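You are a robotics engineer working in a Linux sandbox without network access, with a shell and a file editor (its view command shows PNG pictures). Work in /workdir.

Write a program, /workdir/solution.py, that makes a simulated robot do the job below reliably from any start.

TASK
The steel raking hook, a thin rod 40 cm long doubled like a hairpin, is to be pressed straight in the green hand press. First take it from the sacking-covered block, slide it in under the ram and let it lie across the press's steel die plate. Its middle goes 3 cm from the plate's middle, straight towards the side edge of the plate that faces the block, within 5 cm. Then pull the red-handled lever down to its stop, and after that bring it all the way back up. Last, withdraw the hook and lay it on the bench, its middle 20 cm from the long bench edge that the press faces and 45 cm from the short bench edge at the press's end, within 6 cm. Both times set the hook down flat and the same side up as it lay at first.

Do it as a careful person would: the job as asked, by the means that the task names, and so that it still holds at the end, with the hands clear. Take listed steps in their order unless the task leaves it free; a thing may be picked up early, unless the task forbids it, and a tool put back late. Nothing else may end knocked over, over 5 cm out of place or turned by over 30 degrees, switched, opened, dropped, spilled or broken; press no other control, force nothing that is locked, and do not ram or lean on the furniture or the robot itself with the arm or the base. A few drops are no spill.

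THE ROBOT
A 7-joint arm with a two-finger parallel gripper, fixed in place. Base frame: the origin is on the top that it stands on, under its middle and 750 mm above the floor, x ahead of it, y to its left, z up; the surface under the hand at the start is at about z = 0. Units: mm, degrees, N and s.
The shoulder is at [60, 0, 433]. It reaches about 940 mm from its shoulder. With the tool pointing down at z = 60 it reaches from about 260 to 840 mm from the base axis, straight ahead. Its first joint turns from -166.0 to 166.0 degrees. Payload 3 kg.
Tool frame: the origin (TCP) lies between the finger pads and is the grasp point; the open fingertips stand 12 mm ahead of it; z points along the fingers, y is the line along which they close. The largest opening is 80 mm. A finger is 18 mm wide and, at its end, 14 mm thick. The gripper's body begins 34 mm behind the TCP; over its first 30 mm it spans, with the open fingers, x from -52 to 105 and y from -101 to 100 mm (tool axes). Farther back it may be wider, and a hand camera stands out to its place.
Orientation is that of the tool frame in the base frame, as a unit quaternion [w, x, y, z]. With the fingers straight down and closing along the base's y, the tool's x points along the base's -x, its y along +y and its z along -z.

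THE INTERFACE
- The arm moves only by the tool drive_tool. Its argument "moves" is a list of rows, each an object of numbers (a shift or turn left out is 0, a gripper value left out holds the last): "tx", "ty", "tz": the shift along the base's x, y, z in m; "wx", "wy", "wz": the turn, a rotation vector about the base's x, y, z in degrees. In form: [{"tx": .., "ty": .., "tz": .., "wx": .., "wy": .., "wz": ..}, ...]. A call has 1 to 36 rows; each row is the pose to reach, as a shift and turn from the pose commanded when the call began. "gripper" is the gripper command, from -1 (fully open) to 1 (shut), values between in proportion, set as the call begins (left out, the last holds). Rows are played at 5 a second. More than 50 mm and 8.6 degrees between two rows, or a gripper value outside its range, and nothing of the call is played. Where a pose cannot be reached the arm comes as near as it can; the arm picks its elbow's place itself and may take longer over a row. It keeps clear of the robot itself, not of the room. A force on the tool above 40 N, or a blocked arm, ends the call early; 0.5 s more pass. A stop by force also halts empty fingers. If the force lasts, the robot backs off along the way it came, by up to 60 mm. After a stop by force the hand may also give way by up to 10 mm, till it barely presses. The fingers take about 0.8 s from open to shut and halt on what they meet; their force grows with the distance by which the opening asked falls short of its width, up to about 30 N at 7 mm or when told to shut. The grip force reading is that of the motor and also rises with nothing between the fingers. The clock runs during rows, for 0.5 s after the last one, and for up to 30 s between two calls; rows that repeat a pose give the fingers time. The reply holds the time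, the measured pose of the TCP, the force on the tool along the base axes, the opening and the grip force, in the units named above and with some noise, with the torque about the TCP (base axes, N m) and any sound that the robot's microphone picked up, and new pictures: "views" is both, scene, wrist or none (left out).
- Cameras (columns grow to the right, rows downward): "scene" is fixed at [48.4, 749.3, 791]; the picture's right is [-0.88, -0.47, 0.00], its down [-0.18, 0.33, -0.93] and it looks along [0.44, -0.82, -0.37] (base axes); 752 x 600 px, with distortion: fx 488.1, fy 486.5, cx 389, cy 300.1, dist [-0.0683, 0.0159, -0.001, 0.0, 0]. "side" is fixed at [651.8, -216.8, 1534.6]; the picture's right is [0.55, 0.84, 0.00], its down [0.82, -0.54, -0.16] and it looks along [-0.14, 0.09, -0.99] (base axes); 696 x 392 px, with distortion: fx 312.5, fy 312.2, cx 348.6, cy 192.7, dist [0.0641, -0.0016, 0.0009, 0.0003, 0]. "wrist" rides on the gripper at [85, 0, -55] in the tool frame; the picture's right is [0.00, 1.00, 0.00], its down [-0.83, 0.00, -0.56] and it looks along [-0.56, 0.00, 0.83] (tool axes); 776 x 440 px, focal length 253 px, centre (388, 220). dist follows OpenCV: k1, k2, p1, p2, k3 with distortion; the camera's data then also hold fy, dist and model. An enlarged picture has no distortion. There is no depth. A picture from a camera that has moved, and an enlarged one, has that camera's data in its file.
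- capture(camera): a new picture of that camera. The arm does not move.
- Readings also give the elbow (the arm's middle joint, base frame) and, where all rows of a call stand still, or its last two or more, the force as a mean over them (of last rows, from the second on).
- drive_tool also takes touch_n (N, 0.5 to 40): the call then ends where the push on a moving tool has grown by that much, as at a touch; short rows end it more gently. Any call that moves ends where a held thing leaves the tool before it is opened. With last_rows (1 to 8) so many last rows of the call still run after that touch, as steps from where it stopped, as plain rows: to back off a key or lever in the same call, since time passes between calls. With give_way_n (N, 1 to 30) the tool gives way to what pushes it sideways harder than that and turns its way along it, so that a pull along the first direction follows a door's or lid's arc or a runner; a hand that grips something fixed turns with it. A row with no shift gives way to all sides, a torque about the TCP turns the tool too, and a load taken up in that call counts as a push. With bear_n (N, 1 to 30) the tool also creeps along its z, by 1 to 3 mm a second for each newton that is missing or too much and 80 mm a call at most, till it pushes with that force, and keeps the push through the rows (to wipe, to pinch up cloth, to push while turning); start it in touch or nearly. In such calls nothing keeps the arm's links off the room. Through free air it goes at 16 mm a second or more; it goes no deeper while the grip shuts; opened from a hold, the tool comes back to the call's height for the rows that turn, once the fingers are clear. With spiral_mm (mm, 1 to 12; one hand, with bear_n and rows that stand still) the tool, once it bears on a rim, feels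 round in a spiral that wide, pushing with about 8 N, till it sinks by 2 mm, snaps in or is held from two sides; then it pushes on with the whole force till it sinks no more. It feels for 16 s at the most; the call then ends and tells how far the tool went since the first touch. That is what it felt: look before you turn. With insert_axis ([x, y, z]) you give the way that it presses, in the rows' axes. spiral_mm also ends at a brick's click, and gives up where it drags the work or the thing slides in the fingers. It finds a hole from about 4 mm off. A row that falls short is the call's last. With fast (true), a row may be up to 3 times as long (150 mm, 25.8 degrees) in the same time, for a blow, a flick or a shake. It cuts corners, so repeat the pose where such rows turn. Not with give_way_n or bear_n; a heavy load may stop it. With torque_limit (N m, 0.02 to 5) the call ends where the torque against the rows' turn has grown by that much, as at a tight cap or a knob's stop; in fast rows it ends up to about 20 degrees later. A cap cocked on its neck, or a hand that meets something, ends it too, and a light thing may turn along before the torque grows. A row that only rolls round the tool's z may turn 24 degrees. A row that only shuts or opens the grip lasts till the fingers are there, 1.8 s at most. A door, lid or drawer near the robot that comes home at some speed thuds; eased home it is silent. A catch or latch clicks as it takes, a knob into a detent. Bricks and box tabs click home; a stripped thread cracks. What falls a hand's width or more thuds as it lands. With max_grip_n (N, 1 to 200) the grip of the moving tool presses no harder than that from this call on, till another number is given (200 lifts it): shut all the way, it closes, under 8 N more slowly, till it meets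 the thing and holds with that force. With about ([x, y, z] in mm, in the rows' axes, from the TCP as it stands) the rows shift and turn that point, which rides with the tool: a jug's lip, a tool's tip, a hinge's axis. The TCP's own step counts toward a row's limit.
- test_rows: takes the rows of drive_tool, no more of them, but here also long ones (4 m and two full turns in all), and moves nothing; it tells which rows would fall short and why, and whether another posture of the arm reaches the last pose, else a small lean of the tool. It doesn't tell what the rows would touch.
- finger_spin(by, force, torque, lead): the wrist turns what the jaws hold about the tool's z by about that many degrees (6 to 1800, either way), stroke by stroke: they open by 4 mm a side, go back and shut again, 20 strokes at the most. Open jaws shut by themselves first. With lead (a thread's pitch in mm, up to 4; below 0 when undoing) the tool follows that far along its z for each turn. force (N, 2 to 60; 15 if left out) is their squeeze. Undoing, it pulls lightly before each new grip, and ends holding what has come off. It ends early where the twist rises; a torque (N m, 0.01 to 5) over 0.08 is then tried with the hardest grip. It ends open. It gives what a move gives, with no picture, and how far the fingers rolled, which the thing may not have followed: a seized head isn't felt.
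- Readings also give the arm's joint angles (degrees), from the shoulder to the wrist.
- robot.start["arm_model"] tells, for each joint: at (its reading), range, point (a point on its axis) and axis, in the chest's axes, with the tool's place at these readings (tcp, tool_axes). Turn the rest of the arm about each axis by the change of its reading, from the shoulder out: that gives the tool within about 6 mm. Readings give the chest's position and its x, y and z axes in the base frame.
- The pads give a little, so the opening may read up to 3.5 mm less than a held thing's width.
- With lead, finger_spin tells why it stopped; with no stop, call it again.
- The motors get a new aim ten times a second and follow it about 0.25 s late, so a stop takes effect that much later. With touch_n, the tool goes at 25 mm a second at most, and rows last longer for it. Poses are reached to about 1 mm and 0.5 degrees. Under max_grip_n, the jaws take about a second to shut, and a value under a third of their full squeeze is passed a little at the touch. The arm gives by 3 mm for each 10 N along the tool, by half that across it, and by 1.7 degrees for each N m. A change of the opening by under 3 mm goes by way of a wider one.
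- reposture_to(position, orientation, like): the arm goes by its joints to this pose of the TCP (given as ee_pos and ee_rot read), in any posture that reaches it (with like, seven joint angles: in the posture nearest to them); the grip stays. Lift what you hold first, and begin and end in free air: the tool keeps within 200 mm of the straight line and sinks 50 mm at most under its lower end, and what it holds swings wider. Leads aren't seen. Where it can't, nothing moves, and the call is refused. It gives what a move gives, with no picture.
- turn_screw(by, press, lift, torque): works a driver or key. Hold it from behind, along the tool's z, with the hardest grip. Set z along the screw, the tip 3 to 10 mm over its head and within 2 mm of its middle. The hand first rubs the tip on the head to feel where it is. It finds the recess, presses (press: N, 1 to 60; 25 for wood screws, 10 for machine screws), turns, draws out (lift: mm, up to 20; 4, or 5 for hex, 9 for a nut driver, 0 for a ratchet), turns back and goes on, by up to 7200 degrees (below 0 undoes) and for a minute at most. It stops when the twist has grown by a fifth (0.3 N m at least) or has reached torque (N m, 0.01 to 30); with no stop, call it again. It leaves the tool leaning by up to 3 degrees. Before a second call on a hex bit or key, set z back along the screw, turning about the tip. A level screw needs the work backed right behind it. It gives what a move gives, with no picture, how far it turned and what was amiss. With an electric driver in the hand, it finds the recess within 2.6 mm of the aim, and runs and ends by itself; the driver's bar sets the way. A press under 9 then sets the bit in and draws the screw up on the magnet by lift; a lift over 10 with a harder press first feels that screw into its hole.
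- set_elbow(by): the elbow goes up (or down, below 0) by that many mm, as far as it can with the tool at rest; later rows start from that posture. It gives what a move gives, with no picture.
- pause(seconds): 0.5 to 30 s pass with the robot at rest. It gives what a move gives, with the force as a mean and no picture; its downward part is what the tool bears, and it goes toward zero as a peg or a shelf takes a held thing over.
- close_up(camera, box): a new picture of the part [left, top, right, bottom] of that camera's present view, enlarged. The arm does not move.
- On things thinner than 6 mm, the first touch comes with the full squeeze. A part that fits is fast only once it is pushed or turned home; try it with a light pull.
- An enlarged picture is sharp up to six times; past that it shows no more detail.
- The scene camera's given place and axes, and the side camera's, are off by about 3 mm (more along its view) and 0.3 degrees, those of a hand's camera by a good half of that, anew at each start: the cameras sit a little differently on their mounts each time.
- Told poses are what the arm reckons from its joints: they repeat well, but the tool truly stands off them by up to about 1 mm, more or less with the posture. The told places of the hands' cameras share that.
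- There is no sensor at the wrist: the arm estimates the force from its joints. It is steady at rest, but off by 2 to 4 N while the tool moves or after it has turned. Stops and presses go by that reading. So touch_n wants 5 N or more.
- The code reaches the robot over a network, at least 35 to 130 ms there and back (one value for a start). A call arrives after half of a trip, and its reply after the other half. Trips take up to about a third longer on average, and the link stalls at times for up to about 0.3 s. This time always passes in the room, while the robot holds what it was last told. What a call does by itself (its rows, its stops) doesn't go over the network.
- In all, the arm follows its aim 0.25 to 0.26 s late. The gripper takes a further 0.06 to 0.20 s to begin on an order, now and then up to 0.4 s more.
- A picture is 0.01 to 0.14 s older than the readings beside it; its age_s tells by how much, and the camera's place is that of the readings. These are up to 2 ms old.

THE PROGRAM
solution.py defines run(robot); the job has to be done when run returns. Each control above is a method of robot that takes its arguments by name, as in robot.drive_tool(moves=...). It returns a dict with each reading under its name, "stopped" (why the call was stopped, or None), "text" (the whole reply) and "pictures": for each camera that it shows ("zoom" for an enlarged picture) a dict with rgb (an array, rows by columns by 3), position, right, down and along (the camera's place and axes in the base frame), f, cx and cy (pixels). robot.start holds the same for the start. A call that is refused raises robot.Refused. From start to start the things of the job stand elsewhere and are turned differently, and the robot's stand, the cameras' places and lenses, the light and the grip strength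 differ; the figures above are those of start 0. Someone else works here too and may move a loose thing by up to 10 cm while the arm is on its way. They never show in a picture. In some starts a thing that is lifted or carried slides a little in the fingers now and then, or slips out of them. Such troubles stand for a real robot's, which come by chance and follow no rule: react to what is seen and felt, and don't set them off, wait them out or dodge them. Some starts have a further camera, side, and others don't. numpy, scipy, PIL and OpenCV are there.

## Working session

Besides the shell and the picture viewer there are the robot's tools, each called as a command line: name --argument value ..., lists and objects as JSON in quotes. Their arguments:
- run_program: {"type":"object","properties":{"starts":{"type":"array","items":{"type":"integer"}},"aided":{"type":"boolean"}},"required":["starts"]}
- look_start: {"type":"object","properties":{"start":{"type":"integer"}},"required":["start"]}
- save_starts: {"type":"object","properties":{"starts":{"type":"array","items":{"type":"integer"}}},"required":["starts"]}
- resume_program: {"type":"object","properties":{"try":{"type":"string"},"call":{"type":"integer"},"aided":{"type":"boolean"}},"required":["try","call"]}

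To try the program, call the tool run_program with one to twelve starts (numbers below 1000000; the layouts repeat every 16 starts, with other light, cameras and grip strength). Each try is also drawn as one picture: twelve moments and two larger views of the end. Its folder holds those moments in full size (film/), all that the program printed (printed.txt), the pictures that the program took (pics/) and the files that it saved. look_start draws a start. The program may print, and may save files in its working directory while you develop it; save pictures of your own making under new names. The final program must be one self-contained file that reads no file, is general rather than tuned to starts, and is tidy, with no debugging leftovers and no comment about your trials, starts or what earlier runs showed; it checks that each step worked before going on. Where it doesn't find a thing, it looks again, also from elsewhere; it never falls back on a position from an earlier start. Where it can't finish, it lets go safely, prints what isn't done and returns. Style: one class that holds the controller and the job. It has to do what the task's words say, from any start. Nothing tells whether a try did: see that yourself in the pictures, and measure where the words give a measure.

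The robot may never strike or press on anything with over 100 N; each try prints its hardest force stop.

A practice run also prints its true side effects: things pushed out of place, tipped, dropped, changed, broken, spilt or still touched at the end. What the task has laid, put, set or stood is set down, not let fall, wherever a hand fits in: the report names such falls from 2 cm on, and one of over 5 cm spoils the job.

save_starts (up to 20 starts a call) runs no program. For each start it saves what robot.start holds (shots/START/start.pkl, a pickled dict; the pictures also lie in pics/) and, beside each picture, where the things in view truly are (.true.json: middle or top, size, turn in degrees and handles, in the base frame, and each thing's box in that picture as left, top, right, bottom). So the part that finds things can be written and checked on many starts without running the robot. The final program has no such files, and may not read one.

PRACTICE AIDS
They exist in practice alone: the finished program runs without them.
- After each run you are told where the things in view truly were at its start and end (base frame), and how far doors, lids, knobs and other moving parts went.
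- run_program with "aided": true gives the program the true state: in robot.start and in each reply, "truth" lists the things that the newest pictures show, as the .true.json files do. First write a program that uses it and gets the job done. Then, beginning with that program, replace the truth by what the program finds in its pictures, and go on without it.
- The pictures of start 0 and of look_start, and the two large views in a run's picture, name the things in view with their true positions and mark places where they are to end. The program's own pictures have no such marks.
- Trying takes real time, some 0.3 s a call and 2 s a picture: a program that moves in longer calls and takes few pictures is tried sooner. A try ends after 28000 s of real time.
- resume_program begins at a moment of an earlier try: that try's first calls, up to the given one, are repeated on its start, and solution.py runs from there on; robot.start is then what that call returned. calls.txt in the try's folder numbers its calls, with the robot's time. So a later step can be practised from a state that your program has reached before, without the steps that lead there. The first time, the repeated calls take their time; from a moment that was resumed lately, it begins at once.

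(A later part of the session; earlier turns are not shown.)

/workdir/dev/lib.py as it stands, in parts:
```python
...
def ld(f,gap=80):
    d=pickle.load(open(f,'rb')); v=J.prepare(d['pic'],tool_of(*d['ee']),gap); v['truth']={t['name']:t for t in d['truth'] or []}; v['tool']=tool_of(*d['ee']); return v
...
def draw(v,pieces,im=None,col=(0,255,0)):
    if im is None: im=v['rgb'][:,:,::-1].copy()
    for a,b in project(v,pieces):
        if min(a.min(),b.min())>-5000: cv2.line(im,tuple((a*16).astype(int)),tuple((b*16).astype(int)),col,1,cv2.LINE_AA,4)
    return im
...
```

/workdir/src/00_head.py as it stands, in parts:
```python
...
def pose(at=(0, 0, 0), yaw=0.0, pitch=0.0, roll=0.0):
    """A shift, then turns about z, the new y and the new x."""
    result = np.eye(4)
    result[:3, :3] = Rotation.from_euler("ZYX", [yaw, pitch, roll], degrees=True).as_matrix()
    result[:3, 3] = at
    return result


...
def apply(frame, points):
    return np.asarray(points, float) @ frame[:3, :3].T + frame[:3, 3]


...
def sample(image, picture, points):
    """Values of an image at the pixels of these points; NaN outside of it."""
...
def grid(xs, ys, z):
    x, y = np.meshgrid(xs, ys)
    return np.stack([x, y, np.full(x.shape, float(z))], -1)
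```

```bash
cd /workdir; cat src/25_press.py src/30_hook.py
```

```text
    # ------------------------------------------------------------ seeing the press and the bench

    @staticmethod
    def colours(view):
        """How much each pixel is like the press's green and like the handle's red, 0 to 1."""
        rgb = cv2.blur(np.asarray(view["rgb"], np.float32), (3, 3))
        cast = np.median((rgb + 8) / (rgb.mean(2, keepdims=True) + 8), axis=(0, 1))
        red, green, blue = np.moveaxis(rgb / cast + 4, 2, 0)
        paint = (np.clip((green / red - 1.12) / 0.12, 0, 1)
                 * np.clip((0.27 - np.abs(blue / green - 0.97)) / 0.08, 0, 1))
        handle = np.clip((red / np.maximum(green, blue) - 1.3) / 0.3, 0, 1)
        return np.dstack([paint, handle]).astype(np.float32)

    @staticmethod
    def lever_point(radius, turn):
        """A point on the lever, in the press frame, with the lever pulled by this angle."""
        lean = np.radians(LEVER_LEAN - turn)
        return PIVOT + np.multiply.outer(radius, [0.0, np.sin(lean), np.cos(lean)])

    def press_guess(self, views, near=None):
        """The pose at which the press's colours fit all views best, and its score up to 1."""
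        body = [(x, y, z) for x in (-28, 28) for y in (135, 195) for z in (10, 100, 190, 280)]
        body += [(x, y, z) for x in (-28, 28) for y in (-35, 40) for z in (200, 280)]
        foot = [(x, y, -28) for x in (-100, 100) for y in (-45, 10, 70, 130, 180)]
        foot += [(x, -86, -28) for x in (-60, 0, 60)]
        bare = [(x, y, -55) for x in (-130, 130) for y in (-70, 0, 70, 140, 210)]
        bare += [(x, -116, -55) for x in (-80, 0, 80)] + [(x, y, 0) for x in (-68, 68) for y in (-48, 48)]
        handle = self.lever_point(np.linspace(HANDLE[0] + 10, HANDLE[1] - 10, 5), 0)
        groups = [(body, (0.4, 0)), (foot, (0.35, 0)), (bare, (-0.3, 0)), (handle, (0, 0.25))]
        points = np.concatenate([group for group, _ in groups])
        weights = np.concatenate([np.tile(w, (len(group), 1)) / len(group) for group, w in groups])
        masks = [self.colours(view) for view in views]

        def best_of(spots, yaws):
            scores = np.zeros((len(yaws), len(spots)))
            for row, yaw in zip(scores, yaws):
                cloud = spots[:, None] + apply(pose(yaw=yaw), points)
                for mask, view in zip(masks, views):
                    row += (np.nan_to_num(sample(mask, view, cloud), nan=0.3) * weights).sum((1, 2))
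            i, j = np.unravel_index(scores.argmax(), scores.shape)
            return pose(spots[j], yaws[i]), scores[i, j] / len(views)

        if near is None:
            spots = grid(np.arange(-300, 1200, 30), np.arange(-1100, 1101, 30), DIE_HEIGHT).reshape(-1, 3)
            near, _ = best_of(spots[np.linalg.norm(spots, axis=1) < 1200], np.arange(0, 360, 12))
        for step, turn in ((10, 4), (3, 1)):
            marks = np.arange(-5, 6)
            spots = near[:3, 3] + grid(marks * step, marks * step, 0).reshape(-1, 3)
            near, score = best_of(spots, angles(near)[0] + marks * turn)
        return near, score

    def die_responses(self, view, press, offsets):
        """Pieces of the die plate's rim in sight, and how much the picture shows a rim beside each."""
        corners = np.array([(-1, -1, 0), (1, -1, 0), (1, 1, 0), (-1, 1, 0)]) * (*DIE_HALF, 0)
        lines = [np.linspace(a, b, 9) for a, b in zip(corners, np.roll(corners, -1, 0))]
        pieces = np.concatenate([np.stack([line[:-1], line[1:]], 1) for line in lines])
        middles = pieces.mean(1)
        redness = np.log(np.asarray(view["rgb"], np.float32)[..., 0] + 12) + 0 * view["grey"]
        profile, across = self.profiles(redness, view, apply(press, pieces), offsets)
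        seen = ~np.isnan(profile[:, np.abs(offsets) < 3]).any(1)
        seen &= ~self.behind_ram(middles, apply(inverse(press), view["position"]))
        slope = np.nan_to_num(cv2.GaussianBlur(np.gradient(profile, axis=1), (3, 1), 0))
        slope *= -np.sign((middles @ press[:3, :3].T * across).sum(1))[:, None]
        return middles[seen], across[seen], np.maximum(slope, -0.4 * slope)[seen]

    def vote_die(self, views, start):
        """The pose within 35 mm and 8 degrees at which most of the die plate's rim shows."""
        offsets = np.arange(-50, 50.1, 0.5)
        steps = np.arange(-35, 35.1, 2.0)
        changes = np.array([(x, y, turn) for x in steps for y in steps for turn in range(-8, 9)])
        votes = np.zeros(len(changes))
        for view in views:
            for middle, across, response in zip(*self.die_responses(view, start, offsets)):
                local = across @ start[:3, :3]
                shifts = changes @ [local[0], local[1], np.radians(np.cross(middle, local)[2])]
                votes += np.interp(shifts, offsets, np.convolve(np.tanh(response / 0.08), np.hanning(9), "same"))
        x, y, turn = changes[votes.argmax()]
        return start @ pose((x, y, 0), turn)

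    def fit_die(self, views, start, freedom=(10, 10, 3, 3, 0.01, 0.01)):
        """Refine the press's pose on the die plate's rim; also gives the share of it that fits."""
        offsets = np.arange(-12, 12.1, 0.5)
        press = start
        for spread in (4, 3, 2, 1.5):
            marks, fitting = [], []
            for view in views:
                middles, across, response = self.die_responses(view, press, offsets)
                shift, height = self.peaks(offsets, response, spread)
                goal = (apply(press, middles) * across).sum(1) + shift
                marks.append((middles, across, goal, np.clip(height / 0.06, 0, 1)))
                fitting += list((np.abs(shift) < 1.8) & (height > 0.025))
            press = self.settle(start, press, marks, freedom, 0.35 * spread)
        return press, sum(fitting) / max(len(fitting), 8)

    @staticmethod
    def behind_ram(points, eye):
        """Which points of the press frame the punch, the ram or the head hide from an eye."""
        path = points[:, None] + (eye - points[:, None]) * np.linspace(0, 1, 150)[:, None]
        blocks = [((-70, -24, 87), (70, 24, 117)), ((-24, -24, 110), (24, 24, 410)),
                  ((-48, -60, 170), (48, 225, 305)), ((-48, 110, -30), (48, 225, 305))]
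        return np.any([((path > low) & (path < high)).all(2).any(1) for low, high in blocks], 0)

    def bench_edge(self, views, outward, span):
        """The bench's edge in a direction from the press, as (normal, distance) in the press frame.

        An edge of the bench top lies at the same place in all views, lines beyond it do not.
        """
        distances = np.arange(130.0, 900, 2.0)
        images = [np.log(np.asarray(view["rgb"], np.float32) + 12) + 0 * view["grey"][..., None] for view in views]
        best = (0.0, None, None)
        for turn in outward + np.arange(-12, 12.1, 0.5):
            frame = pose((0, 0, -DIE_HEIGHT), turn)
            plan = apply(self.press @ frame, grid(distances, np.arange(span[0], span[1], 4.0), 0))
            steps = []
            for image, view in zip(images, views):
                strip = sample(image, view, plan)
                step = cv2.blur(np.nan_to_num(strip[:, 6:] - strip[:, :-6]), (1, 5))
                step = np.median(step, 0)
                steps.append(np.linalg.norm(step, axis=1) + 3 * step.std(1))
            step = np.convolve(np.min(steps, 0), np.ones(5) / 5, "same")
            if step.max() > best[0]:
                best = (step.max(), frame[:2, 0], distances[step.argmax() + 3])
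        return best[1:] if best[0] > 0.06 else None, best[0]

    # ------------------------------------------------------------ seeing the hook

    @staticmethod
    def hook_pieces():
        """The hook's centre line as short straight pieces; the last five are the loop."""
        along, half = np.array(LEG).T
        marks = np.linspace(along[0], along[-1], 16)
        leg = np.c_[marks, np.interp(marks, along, half), 0 * marks]
        bend = np.c_[LOOP, np.zeros(len(LOOP))]
        mirror = (1, -1, 1)
        lines = [leg * mirror, leg, np.r_[bend[::-1] * mirror, bend]]
        return np.concatenate([np.stack([line[:-1], line[1:]], 1) for line in lines])

    def hook_guesses(self, view, centre, reach, heights, count=5):
        """Level poses at which thin ridges in the picture line up as a hairpin."""
        eye = view["position"]
        drops = eye[2] - np.asarray(heights, float)
        drop = np.sqrt(drops.max() * drops.min())
        pixel = max(1.0, 0.85 * drop / view["f"])
        marks = np.arange(-reach - 230, reach + 230, pixel)
        plan = sample(view["grey"], view, grid(centre[0] + marks, centre[1] + marks, eye[2] - drop))
        unseen = cv2.dilate(np.isnan(plan).astype(np.uint8), np.ones((7, 7), np.uint8)) > 0
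        plan = np.nan_to_num(plan, nan=4.0)
        x, y = np.meshgrid(np.arange(-12.0, 13), np.arange(-12.0, 13))
        ridges = []
        for turn in np.radians(np.arange(0, 180, 15)):
            along, across = x * np.cos(turn) + y * np.sin(turn), y * np.cos(turn) - x * np.sin(turn)
            bell = np.exp(-along ** 2 / 40 - across ** 2 / 2.6)
            kernel = bell * (across ** 2 - (bell * across ** 2).sum() / bell.sum())
            ridges.append(np.abs(cv2.filter2D(plan, -1, kernel)))
        ridges = np.array(ridges)
        clutter = cv2.blur(ridges.mean(0), (15, 15)) + 0.05
        ridges = np.clip(1.7 * (ridges / clutter - 1.2), 0, 7) * ~unseen
        maps = [cv2.dilate(np.round(r).astype(np.uint8), np.ones((3, 3), np.uint8))[::2, ::2] for r in ridges]
        cell, size = 2 * pixel, maps[0].shape[0]
        pieces = self.hook_pieces()
        middles, steps = pieces.mean(1), pieces[:, 1] - pieces[:, 0]
        bearings = np.degrees(np.arctan2(steps[:, 1], steps[:, 0]))
        levels = np.geomspace(drops.min(), drops.max(), int(np.log(drops.max() / drops.min()) / 0.07) + 2)
        rim = int(200 * drop / drops.min() / cell) + 1
        maps = [np.pad(m, rim) for m in maps]
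        found = []
        for yaw in np.arange(-180, 180, 1.5):
            turned = apply(pose(yaw=yaw), middles)
            channels = np.round((bearings + yaw) / 15).astype(int) % 12
            for level in levels:
                shifts = rim + np.round(turned[:, :2] * drop / level / cell).astype(int)
                total = np.zeros((size, size), np.uint8)
                for channel, (i, j) in zip(channels, shifts):
                    total += maps[channel][j:j + size, i:i + size]
                _, score, _, (i, j) = cv2.minMaxLoc(total)
                spot = np.array([centre[0] + marks[2 * i], centre[1] + marks[2 * j], eye[2] - drop])
                found.append((score, yaw, spot, eye + (spot - eye) * level / drop))
        guesses = []
        for score, yaw, spot, middle in sorted(found, key=lambda item: -item[0]):
            if all(abs(wrap(yaw - y)) > 4 or np.linalg.norm(spot - s) > 25 for y, s, _ in guesses):
                guesses.append((yaw, spot, middle))
                if len(guesses) == count:
                    break
        return [pose(middle, yaw) for yaw, _, middle in guesses]

    def rod_responses(self, view, pieces):
        """How much like a round rod the picture looks beside each piece."""
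        offsets = np.arange(-15, 15.1, 0.5)
        profile, across = self.profiles(view["grey"], view, pieces, offsets)
        seen = ~np.isnan(profile[:, np.abs(offsets) < 4.1]).any(1)
        slope = np.nan_to_num(cv2.GaussianBlur(np.gradient(profile, axis=1), (3, 1), 0))
        window = np.clip(5.0 - np.abs(np.arange(-4.5, 4.6, 0.5)), 0, 2)[None] / 2
        rising = cv2.filter2D(np.maximum(slope, 0), -1, window)
        falling = cv2.filter2D(np.maximum(-slope, 0), -1, window)
        response = np.sqrt(np.maximum(rising * falling, 0))
        return offsets[8:-8], response[:, 8:-8], across, seen

    def hook_marks(self, view, hook, spread):
        """Where one view shows the pieces of a hook that is about at this pose."""
        pieces = self.hook_pieces()
        offsets, response, across, seen = self.rod_responses(view, apply(hook, pieces))
        shift, height = self.peaks(offsets, response, spread)
        shift[-5:], height[-5:] = self.peaks(offsets, response[-5:], 2 * spread)
        middles = pieces.mean(1)
        goal = (apply(hook, middles) * across).sum(1) + shift
        return middles[seen], across[seen], goal[seen], np.clip(height / 0.2, 0, 1)[seen]

    def fit_hook(self, views, start, freedom=(30, 30, 30, 8, 1, 2), spreads=(7, 5, 3.5, 2.5, 2)):
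        """Refine a pose of the hook; also gives how well the worst view agrees."""
        hook = start
        for spread in spreads:
            marks = [self.hook_marks(view, hook, spread) for view in views]
            hook = self.settle(start, hook, marks, freedom, 0.3 * spread)
        return hook, min(self.hook_match(view, hook) for view in views)

    def spot_hook(self, view, centre, reach, heights):
        """The best hook in one view within reach of a centre, and how well it fits."""
        fits = [self.fit_hook([view], guess) for guess in self.hook_guesses(view, centre, reach, heights)]
        fits = [(hook, match) for hook, match in fits if heights[0] - 50 < hook[2, 3] < heights[1] + 50]
        best = max((match for _, match in fits), default=0.0)
        return next((fit for fit in fits if fit[1] > best - 0.05), (None, 0.0))

    def merge_hook(self, views, hooks):
        """One pose in space from the poses that fit single views."""
        marks = [self.hook_marks(view, hook, 2.0) for view, hook in zip(views, hooks)]
        freedom = (30, 30, 50, 8, 10, 20)
        hook = hooks[-1]
        for scale in (10.0, 3.0, 1.0):
            hook = self.settle(hooks[-1], hook, marks, freedom, scale)
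        return self.fit_hook(views, hook, freedom, (2.5, 2))

    def hook_match(self, view, hook):
        """Share of the hook's visible pieces that the view shows where the pose puts them."""
        offsets, response, _, seen = self.rod_responses(view, apply(hook, self.hook_pieces()))
        shift, height = self.peaks(offsets, response, 12.0)
        fits = (np.abs(shift) < 1.8) & (height > 0.06)
        return fits[seen].sum() / max(seen.sum(), 12)
```

```bash
cd /workdir; cat dev/lib.py dev/base.py dev/e4.py dev/e5.py dev/v.py; cat /tmp/t5.py
```

```text
import sys,glob,pickle,time,numpy as np,cv2
def build():
    return ''.join(open(f).read() for f in sorted(glob.glob('/workdir/src/*.py')))
src=build()
if 'class HookPressing' not in src:
    src=open('/workdir/src/00_head.py').read()+'class HookPressing:\n'+''.join(open(f).read() for f in sorted(glob.glob('/workdir/src/[1-8]*.py')))
exec(compile(src,'sol','exec'))
J=HookPressing.__new__(HookPressing)
def tool_of(pos,q):
    T=np.eye(4); T[:3,:3]=Rotation.from_quat([q[1],q[2],q[3],q[0]]).as_matrix(); T[:3,3]=pos; return T
def ld(f,gap=80):
    d=pickle.load(open(f,'rb')); v=J.prepare(d['pic'],tool_of(*d['ee']),gap); v['truth']={t['name']:t for t in d['truth'] or []}; v['tool']=tool_of(*d['ee']); return v
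def true_hook(v):
    t=v['truth']['raking hook']; return pose(t['centre'],t['yaw'])@pose((0,-4,0),-1.4)
def diff(A,B):
    d=inverse(A)@B; return np.r_[d[:3,3],angles(d)].round(1)
def draw(v,pieces,im=None,col=(0,255,0)):
    if im is None: im=v['rgb'][:,:,::-1].copy()
    for a,b in project(v,pieces):
        if min(a.min(),b.min())>-5000: cv2.line(im,tuple((a*16).astype(int)),tuple((b*16).astype(int)),col,1,cv2.LINE_AA,4)
    return im
np.set_printoptions(suppress=True,linewidth=160,precision=2)
import numpy as np, cv2, pickle, time
from scipy.spatial.transform import Rotation as Rot
def unit(v):
    v=np.asarray(v,float); return v/np.linalg.norm(v)
CAM_P=np.array([85.,0,-55]); 
CAM_R=np.array([[0,1,0],[-0.8283,0,-0.5603],[-0.5603,0,0.8283]]).T
def qR(q): return Rot.from_quat([q[1],q[2],q[3],q[0]]).as_matrix()
def Rq(R):
    q=Rot.from_matrix(R).as_quat(); return [float(q[3]),float(q[0]),float(q[1]),float(q[2])]
def look_pose(eye,target,down=None):
    a=unit(np.array(target,float)-eye)
    if down is None: down=[0,0,1.]
    d=np.array(down,float); d=unit(d-a*(d@a)); r=np.cross(d,a)
    R=np.c_[r,d,a]@CAM_R.T
    u,_,vt=np.linalg.svd(R); R=u@vt
    return np.array(eye,float)-R@CAM_P,R
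class B:
    def __init__(s,robot):
        s.r=robot; s.last=robot.start
    def pose(s): return np.array(s.last['ee_pos'],float),qR(s.last['ee_rot'])
    def rows(s,path,step=40,ang=7):
        p0,R0=s.pose(); out=[]; pa,Ra=p0,R0
        for p,R in path:
            p=np.array(p,float)
            rv=Rot.from_matrix(R@Ra.T).as_rotvec()
            n=max(1,int(np.ceil(max(np.linalg.norm(p-pa)/step,np.degrees(np.linalg.norm(rv))/ang))))
            for i in range(1,n+1):
                out.append((pa+(p-pa)*i/n,Rot.from_rotvec(rv*i/n).as_matrix()@Ra))
            pa,Ra=p,R
        return out
    def rel(s,poses):
        p0,R0=s.pose(); o=[]
        for p,R in poses:
            d=(p-p0)/1000; w=Rot.from_matrix(R@R0.T).as_rotvec(degrees=True)
            o.append(dict(tx=d[0],ty=d[1],tz=d[2],wx=w[0],wy=w[1],wz=w[2]))
        return [{k:float(v) for k,v in r.items()} for r in o]
    def go(s,path,step=40,ang=7,**kw):
        ps=s.rows(path,step,ang)
        for i in range(0,len(ps),34):
            s.last=s.r.drive_tool(moves=s.rel(ps[i:i+34]),**kw)
            if s.last['stopped']: break
        s.show(path[-1])
        return s.last
    def show(s,goal=None):
        L=s.last; e=''
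        if goal is not None:
            p,R=s.pose(); e='err %.1f %.1f'%(np.linalg.norm(p-goal[0]),np.degrees(Rot.from_matrix(R@goal[1].T).magnitude()))
        print(L['t'],L['ee_pos'],e,'F',L['force'],'T',L['torque'],'gap',L['finger_gap'],L['grip_force'],'q',L['joint angles'],L['stopped'])
    def shot(s,name,zoom=None,cam='wrist'):
        r=s.r.capture(camera=cam) if zoom is None else s.r.close_up(camera=cam,box=zoom)
        p=list(r['pictures'].values())[0]
        pickle.dump(dict(pic=p,truth=r.get('truth'),ee=(s.last['ee_pos'],s.last['ee_rot'])),open(name+'.pkl','wb'))
        return p
D0=np.array([799.,-247,0]); U=unit([1,-1,0]); K=unit([1,1,0]); Z=np.array([0,0,1.])
RP=np.c_[U,K,Z]
def toP(X): return (np.asarray(X)-D0)@RP
def frP(X): return np.asarray(X,float)@RP.T+D0
def down(yaw):
    a=np.radians(yaw); e=np.array([np.cos(a),np.sin(a),0]); return np.c_[-e,np.cross(-Z,-e),-Z]
def thing(r,n):
    for t in r.get('truth') or []:
        if t['name']==n: return t
def lever(th,r=292,yaw=0,pitch=8):
    a=np.radians(15-th); d=RP@np.array([0,np.sin(a),np.cos(a)]); p=frP([68,78,310])+d*r
    R=np.c_[d,np.cross(U,d),U]
    R=Rot.from_rotvec(d*np.radians(yaw)).as_matrix()@R
    return p,R@Rot.from_euler('y',pitch,degrees=True).as_matrix()
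def run(robot):
    b=B(robot)
    for tilt in (0,12):
        R=Rot.from_rotvec(K*np.radians(-tilt)).as_matrix()@down(-45)
        print(R[:,2])
        b.go([(frP([-260,-20,300]),R),(frP([-140,0,85]),R)],gripper=0.2)
        b.go([(frP([-70,0,85]),R)],step=4,touch_n=6); print('touch',toP(b.last['ee_pos']))
        b.go([(frP([-200,0,85]),R)])
    b.go([(frP([-260,-60,300]),down(-45)),(np.array([560,0,620.]),down(-45))],gripper=-1)
    p,R=lever(0); 
    b.last=robot.reposture_to(position=(p-R[:,2]*330+[0,0,80]).tolist(),orientation=Rq(R),like=[25,0,-10,100,-110,50,-70]); b.show()
    b.go([(p-R[:,2]*90,R)]); b.shot('pre')
    b.go([(p,R)],step=20); b.shot('at')
    print(robot.test_rows(moves=b.rel([lever(t) for t in range(5,90,5)]))['text'])
    b.go([(p,R)]*6,gripper=1,max_grip_n=15); b.shot('sc0',cam='scene')
    for t in list(range(10,81,10))+[83,86,89]:
        b.go([lever(t-5),lever(t)] if t<81 else [lever(t)],step=15,ang=3,touch_n=20)
        if b.last['stopped']: break
    r=robot.capture(camera='scene'); print(thing(r,'press lever')); b.shot('sc1',cam='scene')
    for t in list(range(80,-1,-10))+[-3,-6]:
        b.go([lever(t+3),lever(t)] if t>=0 else [lever(t)],step=15,ang=3,touch_n=20)
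        if b.last['stopped']: break
    r=robot.capture(camera='scene'); print(thing(r,'press lever'))
def lean(yaw,t):
    R=down(yaw); return R@Rot.from_euler('y',-t,degrees=True).as_matrix()
def run(robot):
    b=B(robot); b.show=lambda *a:None
    rng=np.random.default_rng(int(robot.start['ee_pos'][0]*10)); j=lambda:rng.uniform(-12,12,3)
    def hk(n):
        b.shot(n); t=thing(pickle.load(open(n+'.pkl','rb')),'raking hook')
        if t is None: t=thing(robot.capture(camera='scene'),'raking hook')
        return t
    pickle.dump(robot.start,open('start.pkl','wb'))
    h0=thing(robot.start,'raking hook')
    b.go([(frP([-120,-300,450])+j(),down(-60))]); b.shot('B1')
    b.go([(frP([-200,-160,290])+j(),down(-8))]); b.shot('P1'); b.shot('P1z',[233,110,543,286])
    b.go([(frP([-250,-20,290])+j(),down(-45))]); b.shot('P2'); b.shot('P2z',[233,130,543,306])
    b.go([(np.array([400,170,560.]),down(23))]); h=hk('H1')
    def axes(h):
        a=np.radians(h['yaw']); return np.array([np.cos(a),np.sin(a),0]),np.array([np.sin(a),-np.cos(a),0])
    ex,ey=axes(h); c=np.array(h['centre'])
    b.go([(c-70*ex+70*ey+[0,0,210],down(h['yaw']+15))]); h=hk('H2')
    for k in range(3):
        ex,ey=axes(h); c=np.array(h['centre']); R=lean(h['yaw']-1.3,15); g=c-35*ex+3*ey
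        b.go([(g+[0,0,90],R)],gripper=-0.5); h2=hk('H3')
        if np.linalg.norm(np.array(h2['centre'])-c)<3: break
        h=h2
    print('start',h0['centre'],h0['yaw'],'now',h2['centre'],h2['yaw'],k,'t',b.last['t'],R[:,2].round(2))
    b.go([(g+[0,0,25],R)])
    b.go([(g+[0,0,4],R)],step=3,touch_n=6); p,_=b.pose()
    b.go([(p,R)]*6,gripper=1); print('z',p[2],'gap',b.last['finger_gap'],b.last['grip_force'])
    def rep(n):
        t=hk(n); p,R=b.pose(); yaw=np.degrees(np.arctan2(R[1,1],R[0,1]))-90
        if t is None: print(n,None); return
        print(n,b.last['t'],((np.array(t['centre'])-p)@down(yaw)).round().tolist(),round(t['yaw']-yaw),t['tilt'],b.last['finger_gap'],(b.last['stopped'] or '')[:90],end=' | ')
    rep('G0')
    b.go([(p+[0,0,40],R)],step=15); rep('G1'); R=lean(-45,15)
    b.go([(frP([-380,-150,240]),R)],step=25); rep('G2')
    b.go([(frP([-112,-150,105]),R)],step=25); rep('G3')
    b.go([(frP([-112,0,105]),R)],step=20); rep('G4')
    b.go([(frP([-107,0,80]),R)],step=10)
    b.go([(frP([-107,0,68]),R)],step=2,touch_n=6); rep('G5'); print(toP(b.last['ee_pos']).round(1))
    p,_=b.pose(); b.go([(p,R)]*4,gripper=-0.2); rep('G6')
    b.go([(p+[0,0,20],R),(frP([-200,-10,150]),R),(frP([-250,-20,290]),down(-45))]); t=hk('D2'); print(toP(t['centre']).round(),t['yaw'],t['tilt'])
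    b.go([(frP([-200,-160,290]),down(-8))]); b.shot('D1')
import sys,pickle,numpy as np,cv2
out=sys.argv[1]; cols=int(sys.argv[2]); ims=[]
for f in sys.argv[3:]:
    if f.endswith('.pkl'):
        p=pickle.load(open(f,'rb'))['pic']; im=p['rgb'][:,:,::-1].copy(); print(f,im.shape,p['f'],p['cx'],p['cy'])
    else: im=cv2.imread(f)
    ims.append(im)
h=max(i.shape[0] for i in ims); w=max(i.shape[1] for i in ims)
rows=-(-len(ims)//cols); M=np.zeros((rows*h,cols*w,3),np.uint8)
for k,i in enumerate(ims): M[k//cols*h:k//cols*h+i.shape[0],k%cols*w:k%cols*w+i.shape[1]]=i
cv2.imwrite(out,M)
import sys; sys.path.insert(0,'/workdir/dev')
from lib import *
PR=pose((799,-247,60),-45)
for s in range(16):
    S=pickle.load(open(f'/workdir/shots/{s}/start.pkl','rb')); t=time.time()
    V={c:J.prepare(p,tool_of(S['ee_pos'],S['ee_rot']) if c=='wrist' else None) for c,p in S['pictures'].items()}
    g,sc=J.press_guess(list(V.values())); print(s,diff(PR,g)[[0,1,3]],round(sc,2),end=' ')
    if 1<=s<=8:
        d=f'/workdir/runs/007_start{s}/'; P=[ld(d+n+'.pkl') for n in ('P1','P2','B1')]
        g,sc=J.press_guess(P,g); g=J.vote_die(P,g); print(diff(PR,g)[[0,1,3]],end=' ')
        g,q=J.fit_die(P,g); print(diff(PR,g)[:4],round(q,2),end=' '); J.press=g
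        v=ld(d+'G4.pkl',33); g2,q=J.fit_die([v],g,(3,3,1,0.5,.01,.01)); print('hover',diff(PR,g2)[:4],round(q,2),end=' ')
        n=v['tool']@pose((0,0,0),180,0,180)@pose(pitch=15)@pose((35,0,-11)); 
        h,q=J.fit_hook([v],n,(2,3,3,2,5,1),(3.5,2.5,2,2)); print(diff(true_hook(v),h),round(q,2),end='')
    print()
```

```bash
cd /workdir; python dev/v.py /tmp/m.png 2 runs/007_start1/P1.pkl runs/007_start1/P2.pkl runs/007_start1/P1z.pkl runs/007_start1/P2z.pkl runs/007_start1/G4.pkl runs/007_start1/B1.pkl; python /tmp/t5.py
```

```text
runs/007_start1/P1.pkl (440, 776, 3) 253.0 388.0 220.0
runs/007_start1/P2.pkl (440, 776, 3) 253.0 388.0 220.0
runs/007_start1/P1z.pkl (440, 776, 3) 632.6 388.0 275.0
runs/007_start1/P2z.pkl (440, 776, 3) 632.6 388.0 225.0
runs/007_start1/G4.pkl (440, 776, 3) 253.0 388.0 220.0
runs/007_start1/B1.pkl (440, 776, 3) 253.0 388.0 220.0
0 [-7.1  8.5 -0. ] 0.75 
1 [-15.6   2.8  -1. ] 0.68 [  1.4 -46.6  -0. ] [  0.8 -45.5   2.8   0.3] 0.49 hover [  1.  -47.4   2.8  -0.2] 0.33 [ 0.9 -1.7  1.  -0.   2.6 -0. ] 1.0
2 [-11.3  -1.4  -4. ] 0.75 [ 0.8 -1.2 -0. ] [-0.2 -1.8  1.4 -0.1] 0.89 hover [-0.9 -5.8  2.1 -0.3] 0.87 [-0.5 -1.6  0.4 -0.6 -0.   0.1] 1.0
3 [ 0.7 -3.5 -3. ] 0.75 [ 2.7 -0.3 -0. ] [ 3.3  0.8 -1.5 -0.2] 0.89 hover [ 0.9  1.2  0.4 -0.3] 0.94 [ 0.7  1.  -0.5 -0.7 -0.2 -0. ] 1.0
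4 [-11.3  -5.7  -4. ] 0.78 [ 0.9 -4.7 -0. ] [ 0.2 -2.8  2.3  0.1] 0.64 hover [ 0.1 -6.8  3.5 -0. ] 0.81 [ 0.8 -1.   2.8 -0.8 -0.4  0. ] 1.0
5 [-4.2  5.7 -1. ] 0.77 [ 2.7 -1.6 -0. ] [ 0.1 -1.2  4.2 -0.1] 0.83 hover [-2.9 -6.   3.7 -0.3] 0.87 [-0.7 -1.7  1.3 -0.1 -0.4 -0.1] 1.0
6 [-8.5  5.7 -1. ] 0.77 [ 4.4  1.  -0. ] [ 2.2 -2.3  2.4 -0.3] 0.67 hover [ 0.5 -5.1  3.4 -0.3] 0.75 [ 0.8 -0.9  1.  -0.4 -0.3  0.1] 1.0
7 [-4.9  4.9 -1. ] 0.72 [ 0.8 -1.2 -0. ] [ 1.5 -0.5 -0.5 -0.1] 0.78 hover [ 1.2 -5.   1.  -0.3] 0.81 [ 1.4  0.5 -0.8 -0.5  0.2  0.4] 1.0
8 [-7.1 -1.4 -3. ] 0.77 [ 1.1 -0.2 -0. ] [ 2.  -0.9  0.6 -0.4] 0.64 hover [-0.3 -6.1  0.8 -0.5] 0.69 [-0.7  7.9  1.5 -3.4  3.8  0.1] 0.5
9 [-6.4  7.8 -0. ] 0.69 
10 [ 2.8 -5.7  1. ] 0.77 
11 [ 0.   5.7 -1. ] 0.75 
12 [-2.8 -5.7 -1. ] 0.73 
13 [ 2.1  3.5 -2. ] 0.67 
14 [-4.2  9.9 -2. ] 0.76 
15 [-8.5  1.4 -6. ] 0.67 
```

View /tmp/m.png

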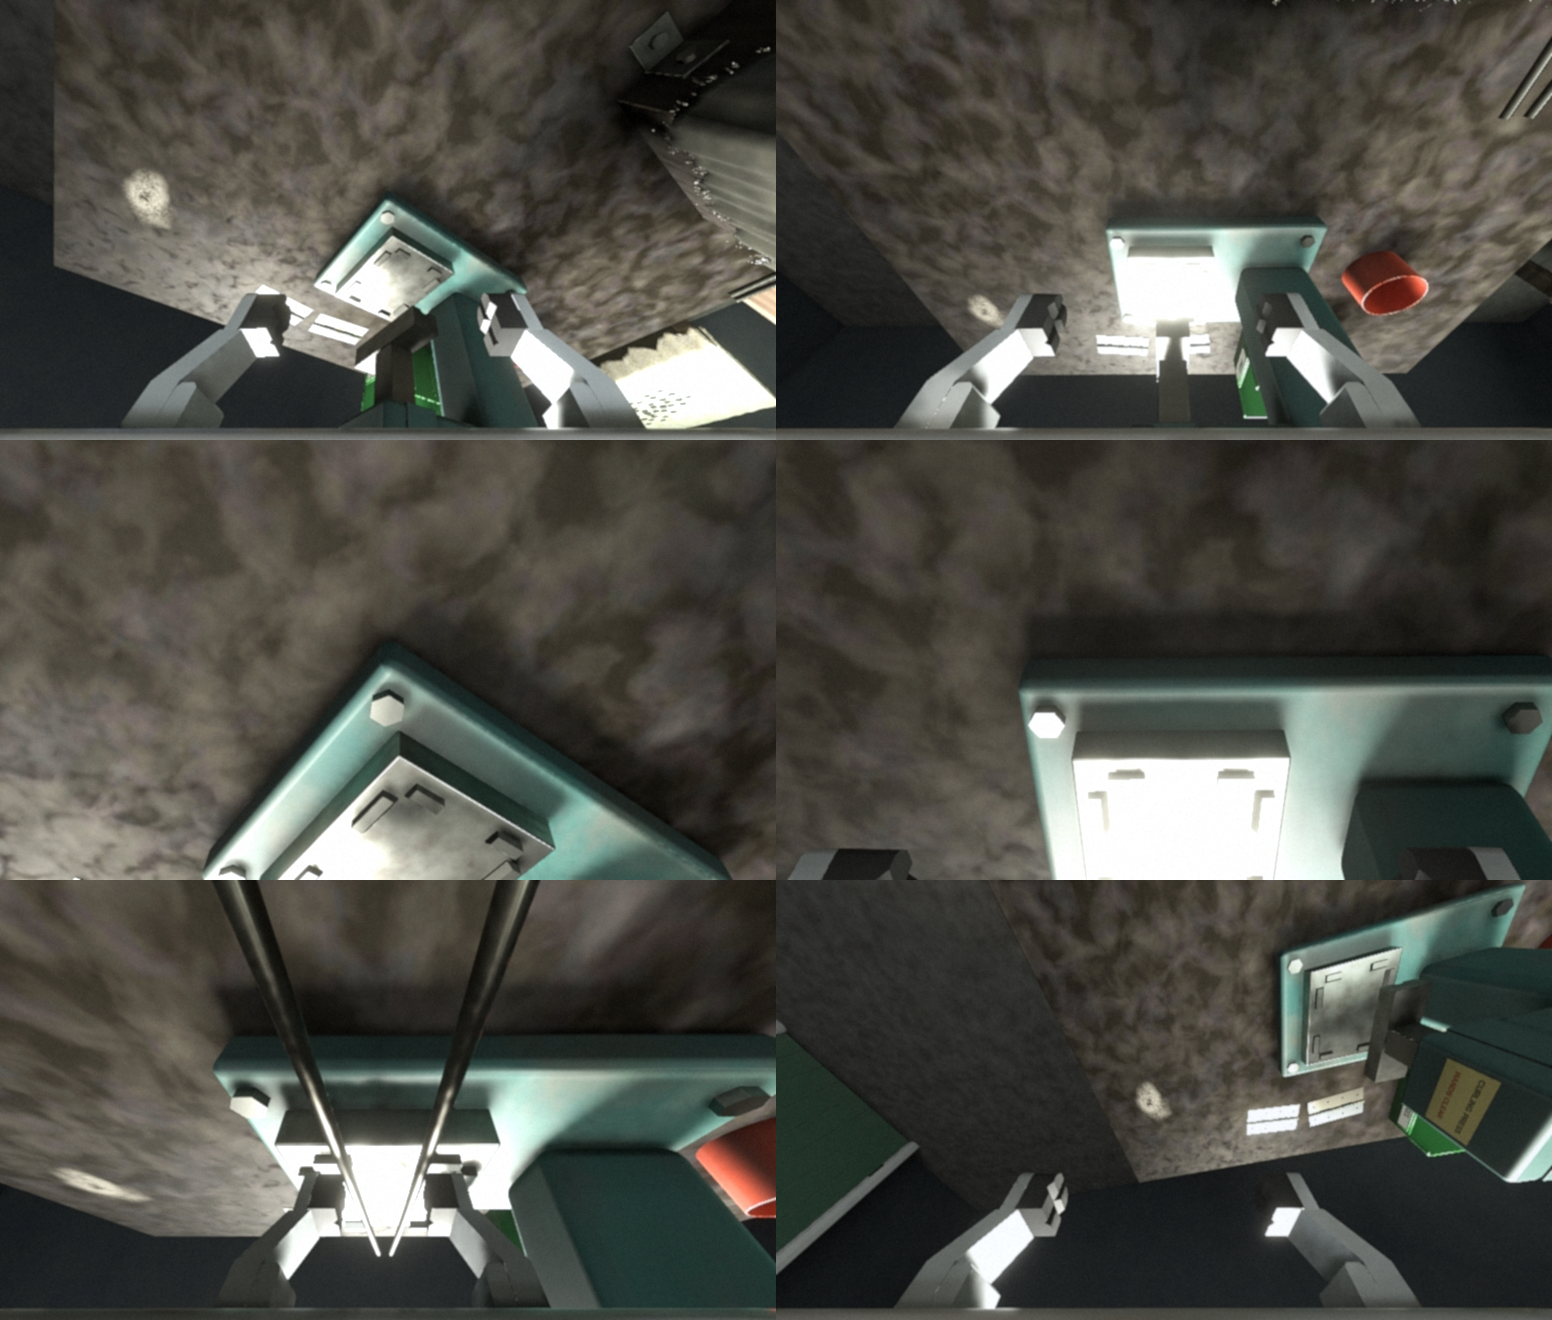

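View /workdir/start0/pics/000_scene.png

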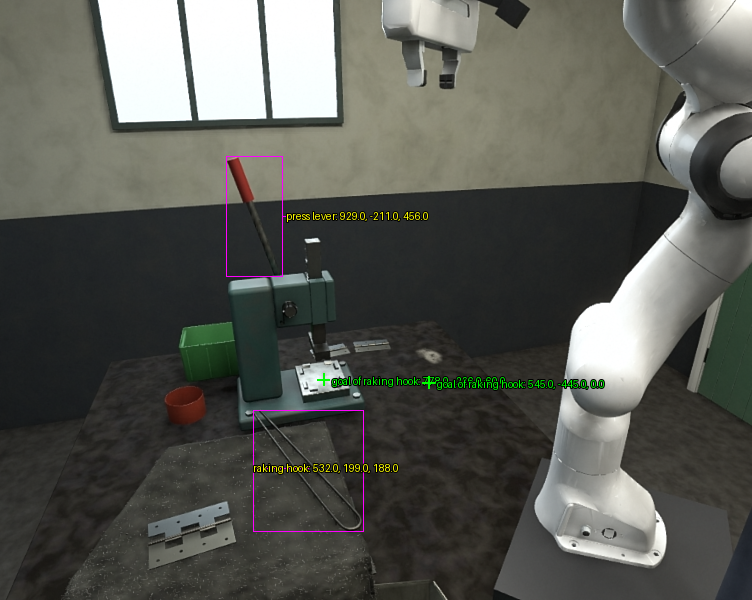

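```bash
cd /workdir; cat > /tmp/w1.py <<'E'
import sys; sys.path.insert(0,'/workdir/dev')
from lib import *
PR=pose((799,-247,60),-45)
def box_edges(lo,hi):
    out=[]
    for ax in range(3):
        o=[a for a in range(3) if a!=ax]
        for i in (0,1):
            for j in (0,1):
                a=np.zeros(3); b=np.zeros(3); a[ax]=lo[ax]; b[ax]=hi[ax]
                a[o[0]]=b[o[0]]=(lo,hi)[i][o[0]]; a[o[1]]=b[o[1]]=(lo,hi)[j][o[1]]
                out.append((a,b))
    return out
B=[((-112,-98,-60),(112,226,-28)),((-85,-64,-28),(85,64,0)),((-67,-21,89),(67,21,115))]
for sx in(-1,1):
    for sy in (-1,1):
        B.append((np.minimum((sx*64,sy*22,0),(sx*75,sy*44,8)),np.maximum((sx*64,sy*22,0),(sx*75,sy*44,8))))
E=np.array([e for b in B for e in box_edges(*b)])
ims=[]
for s,n in ((3,'P1z'),(3,'P2z'),(3,'G4'),(5,'G4'),(4,'P2z'),(4,'G4')):
    v=ld(f'/workdir/runs/007_start{s}/{n}.pkl')
    im=cv2.resize(v['rgb'][:,:,::-1],None,fx=1,fy=1)
    ims.append(draw(v,apply(PR,E),im.copy(),(0,0,255)))
cv2.imwrite('/tmp/m.png',np.vstack([np.hstack(ims[i:i+2]) for i in (0,2,4)]))
E
python /tmp/w1.py
```

```text
(no output)
```

View /tmp/m.png

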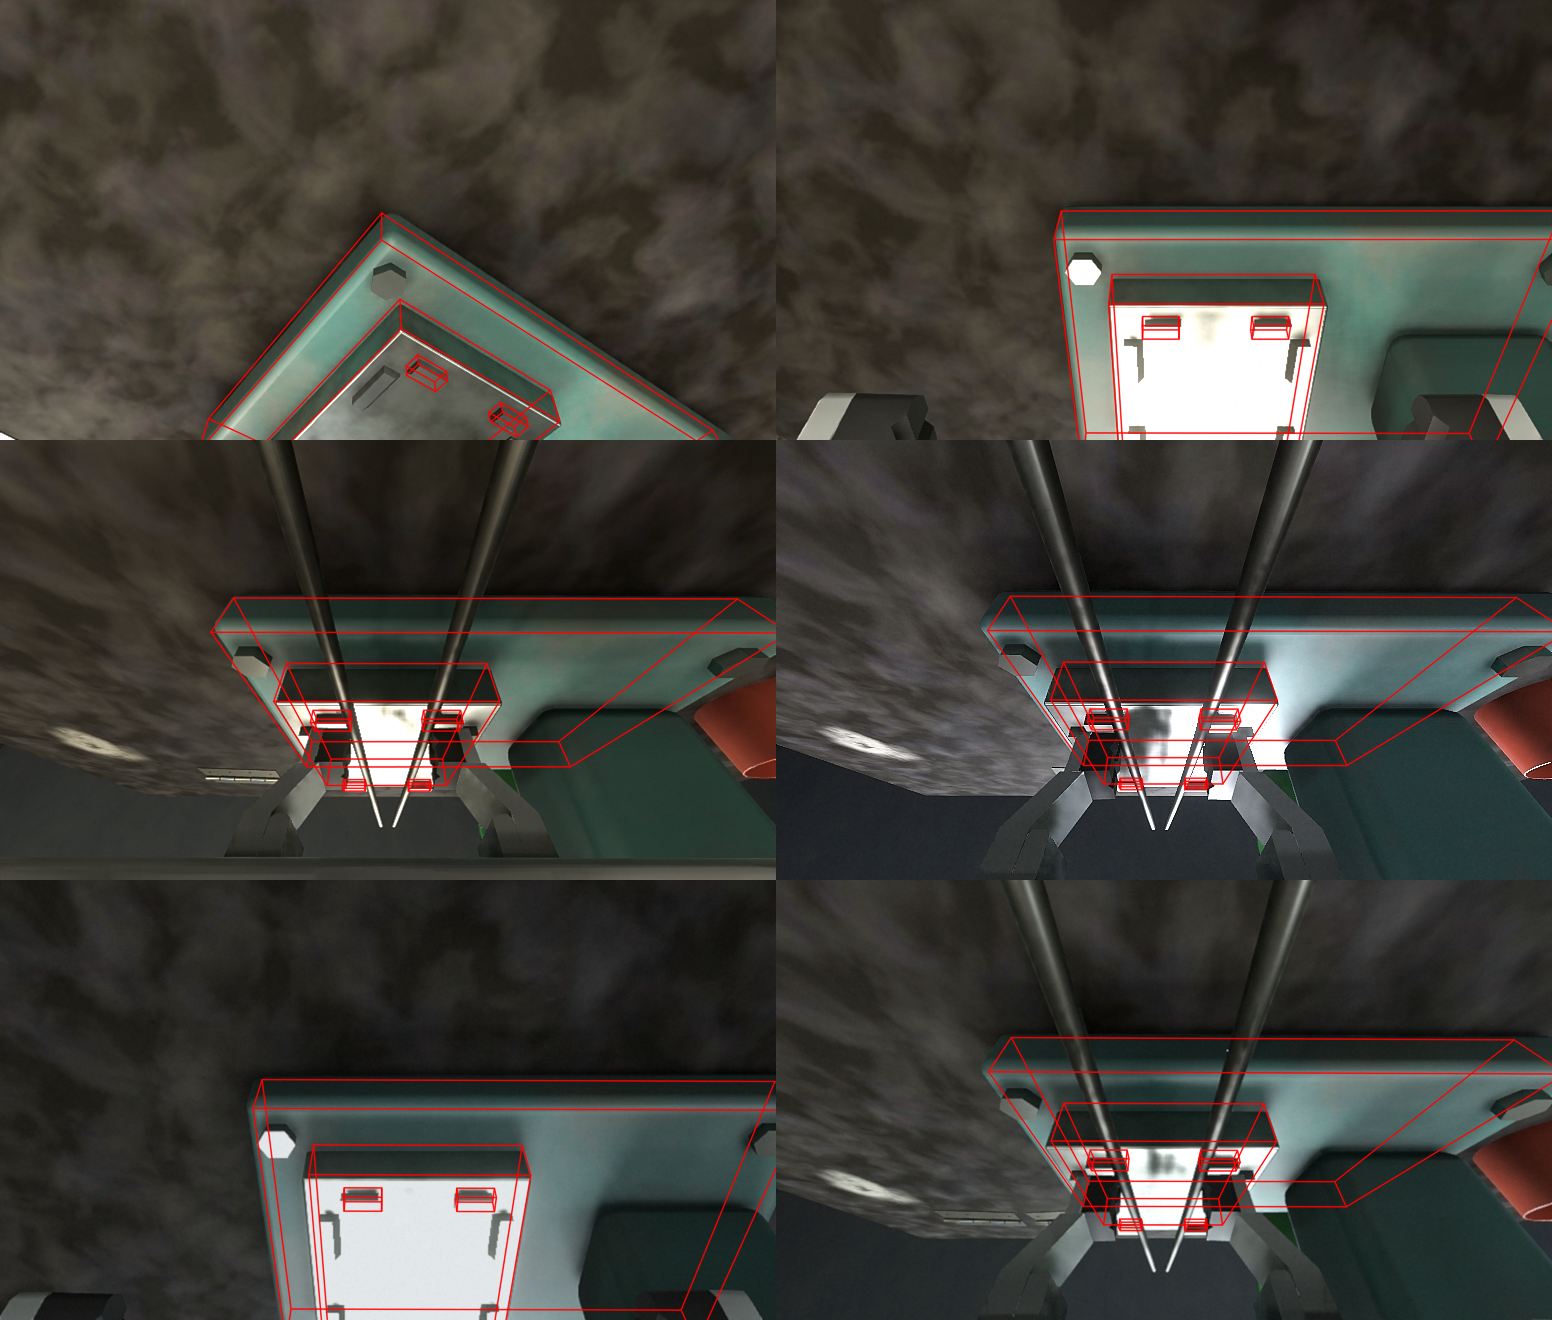

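```bash
cd /workdir; cat > /tmp/w2.py <<'E'
import sys; sys.path.insert(0,'/workdir/dev')
from lib import *
PR=pose((799,-247,60),-45)
def rect(v,z,k=3,xs=(-140,140),ys=(-130,290)):
    pts=apply(PR,grid(np.arange(xs[0],xs[1],1/k),np.arange(ys[0],ys[1],1/k),z))
    im=np.nan_to_num(sample(v['rgb'].astype(np.float32),v,pts))[:,:,::-1].astype(np.uint8).copy()
    for x in range(xs[0],xs[1],20): cv2.line(im,((x-xs[0])*k,0),((x-xs[0])*k,12),(0,255,255)); cv2.putText(im,str(x),((x-xs[0])*k-10,24),0,0.3,(0,255,255))
    for y in range(ys[0]+10,ys[1],20): cv2.line(im,(0,(y-ys[0])*k),(12,(y-ys[0])*k),(0,255,255)); cv2.putText(im,str(y),(14,(y-ys[0])*k+3),0,0.3,(0,255,255))
    return im
a=[rect(ld(f'/workdir/runs/007_start{s}/{n}.pkl'),z,2) for s,n,z in((3,'P2',-60),(3,'P2',-28),(3,'B1',-28))]
b=[rect(ld(f'/workdir/runs/007_start{s}/{n}.pkl'),z,4,(-100,110),(-90,90)) for s,n,z in((3,'P1z',0),(3,'P2z',0))]
cv2.imwrite('/tmp/m.png',np.vstack([np.hstack(a),np.hstack(b)]))
E
python /tmp/w2.py
```

```text
(no output)
```

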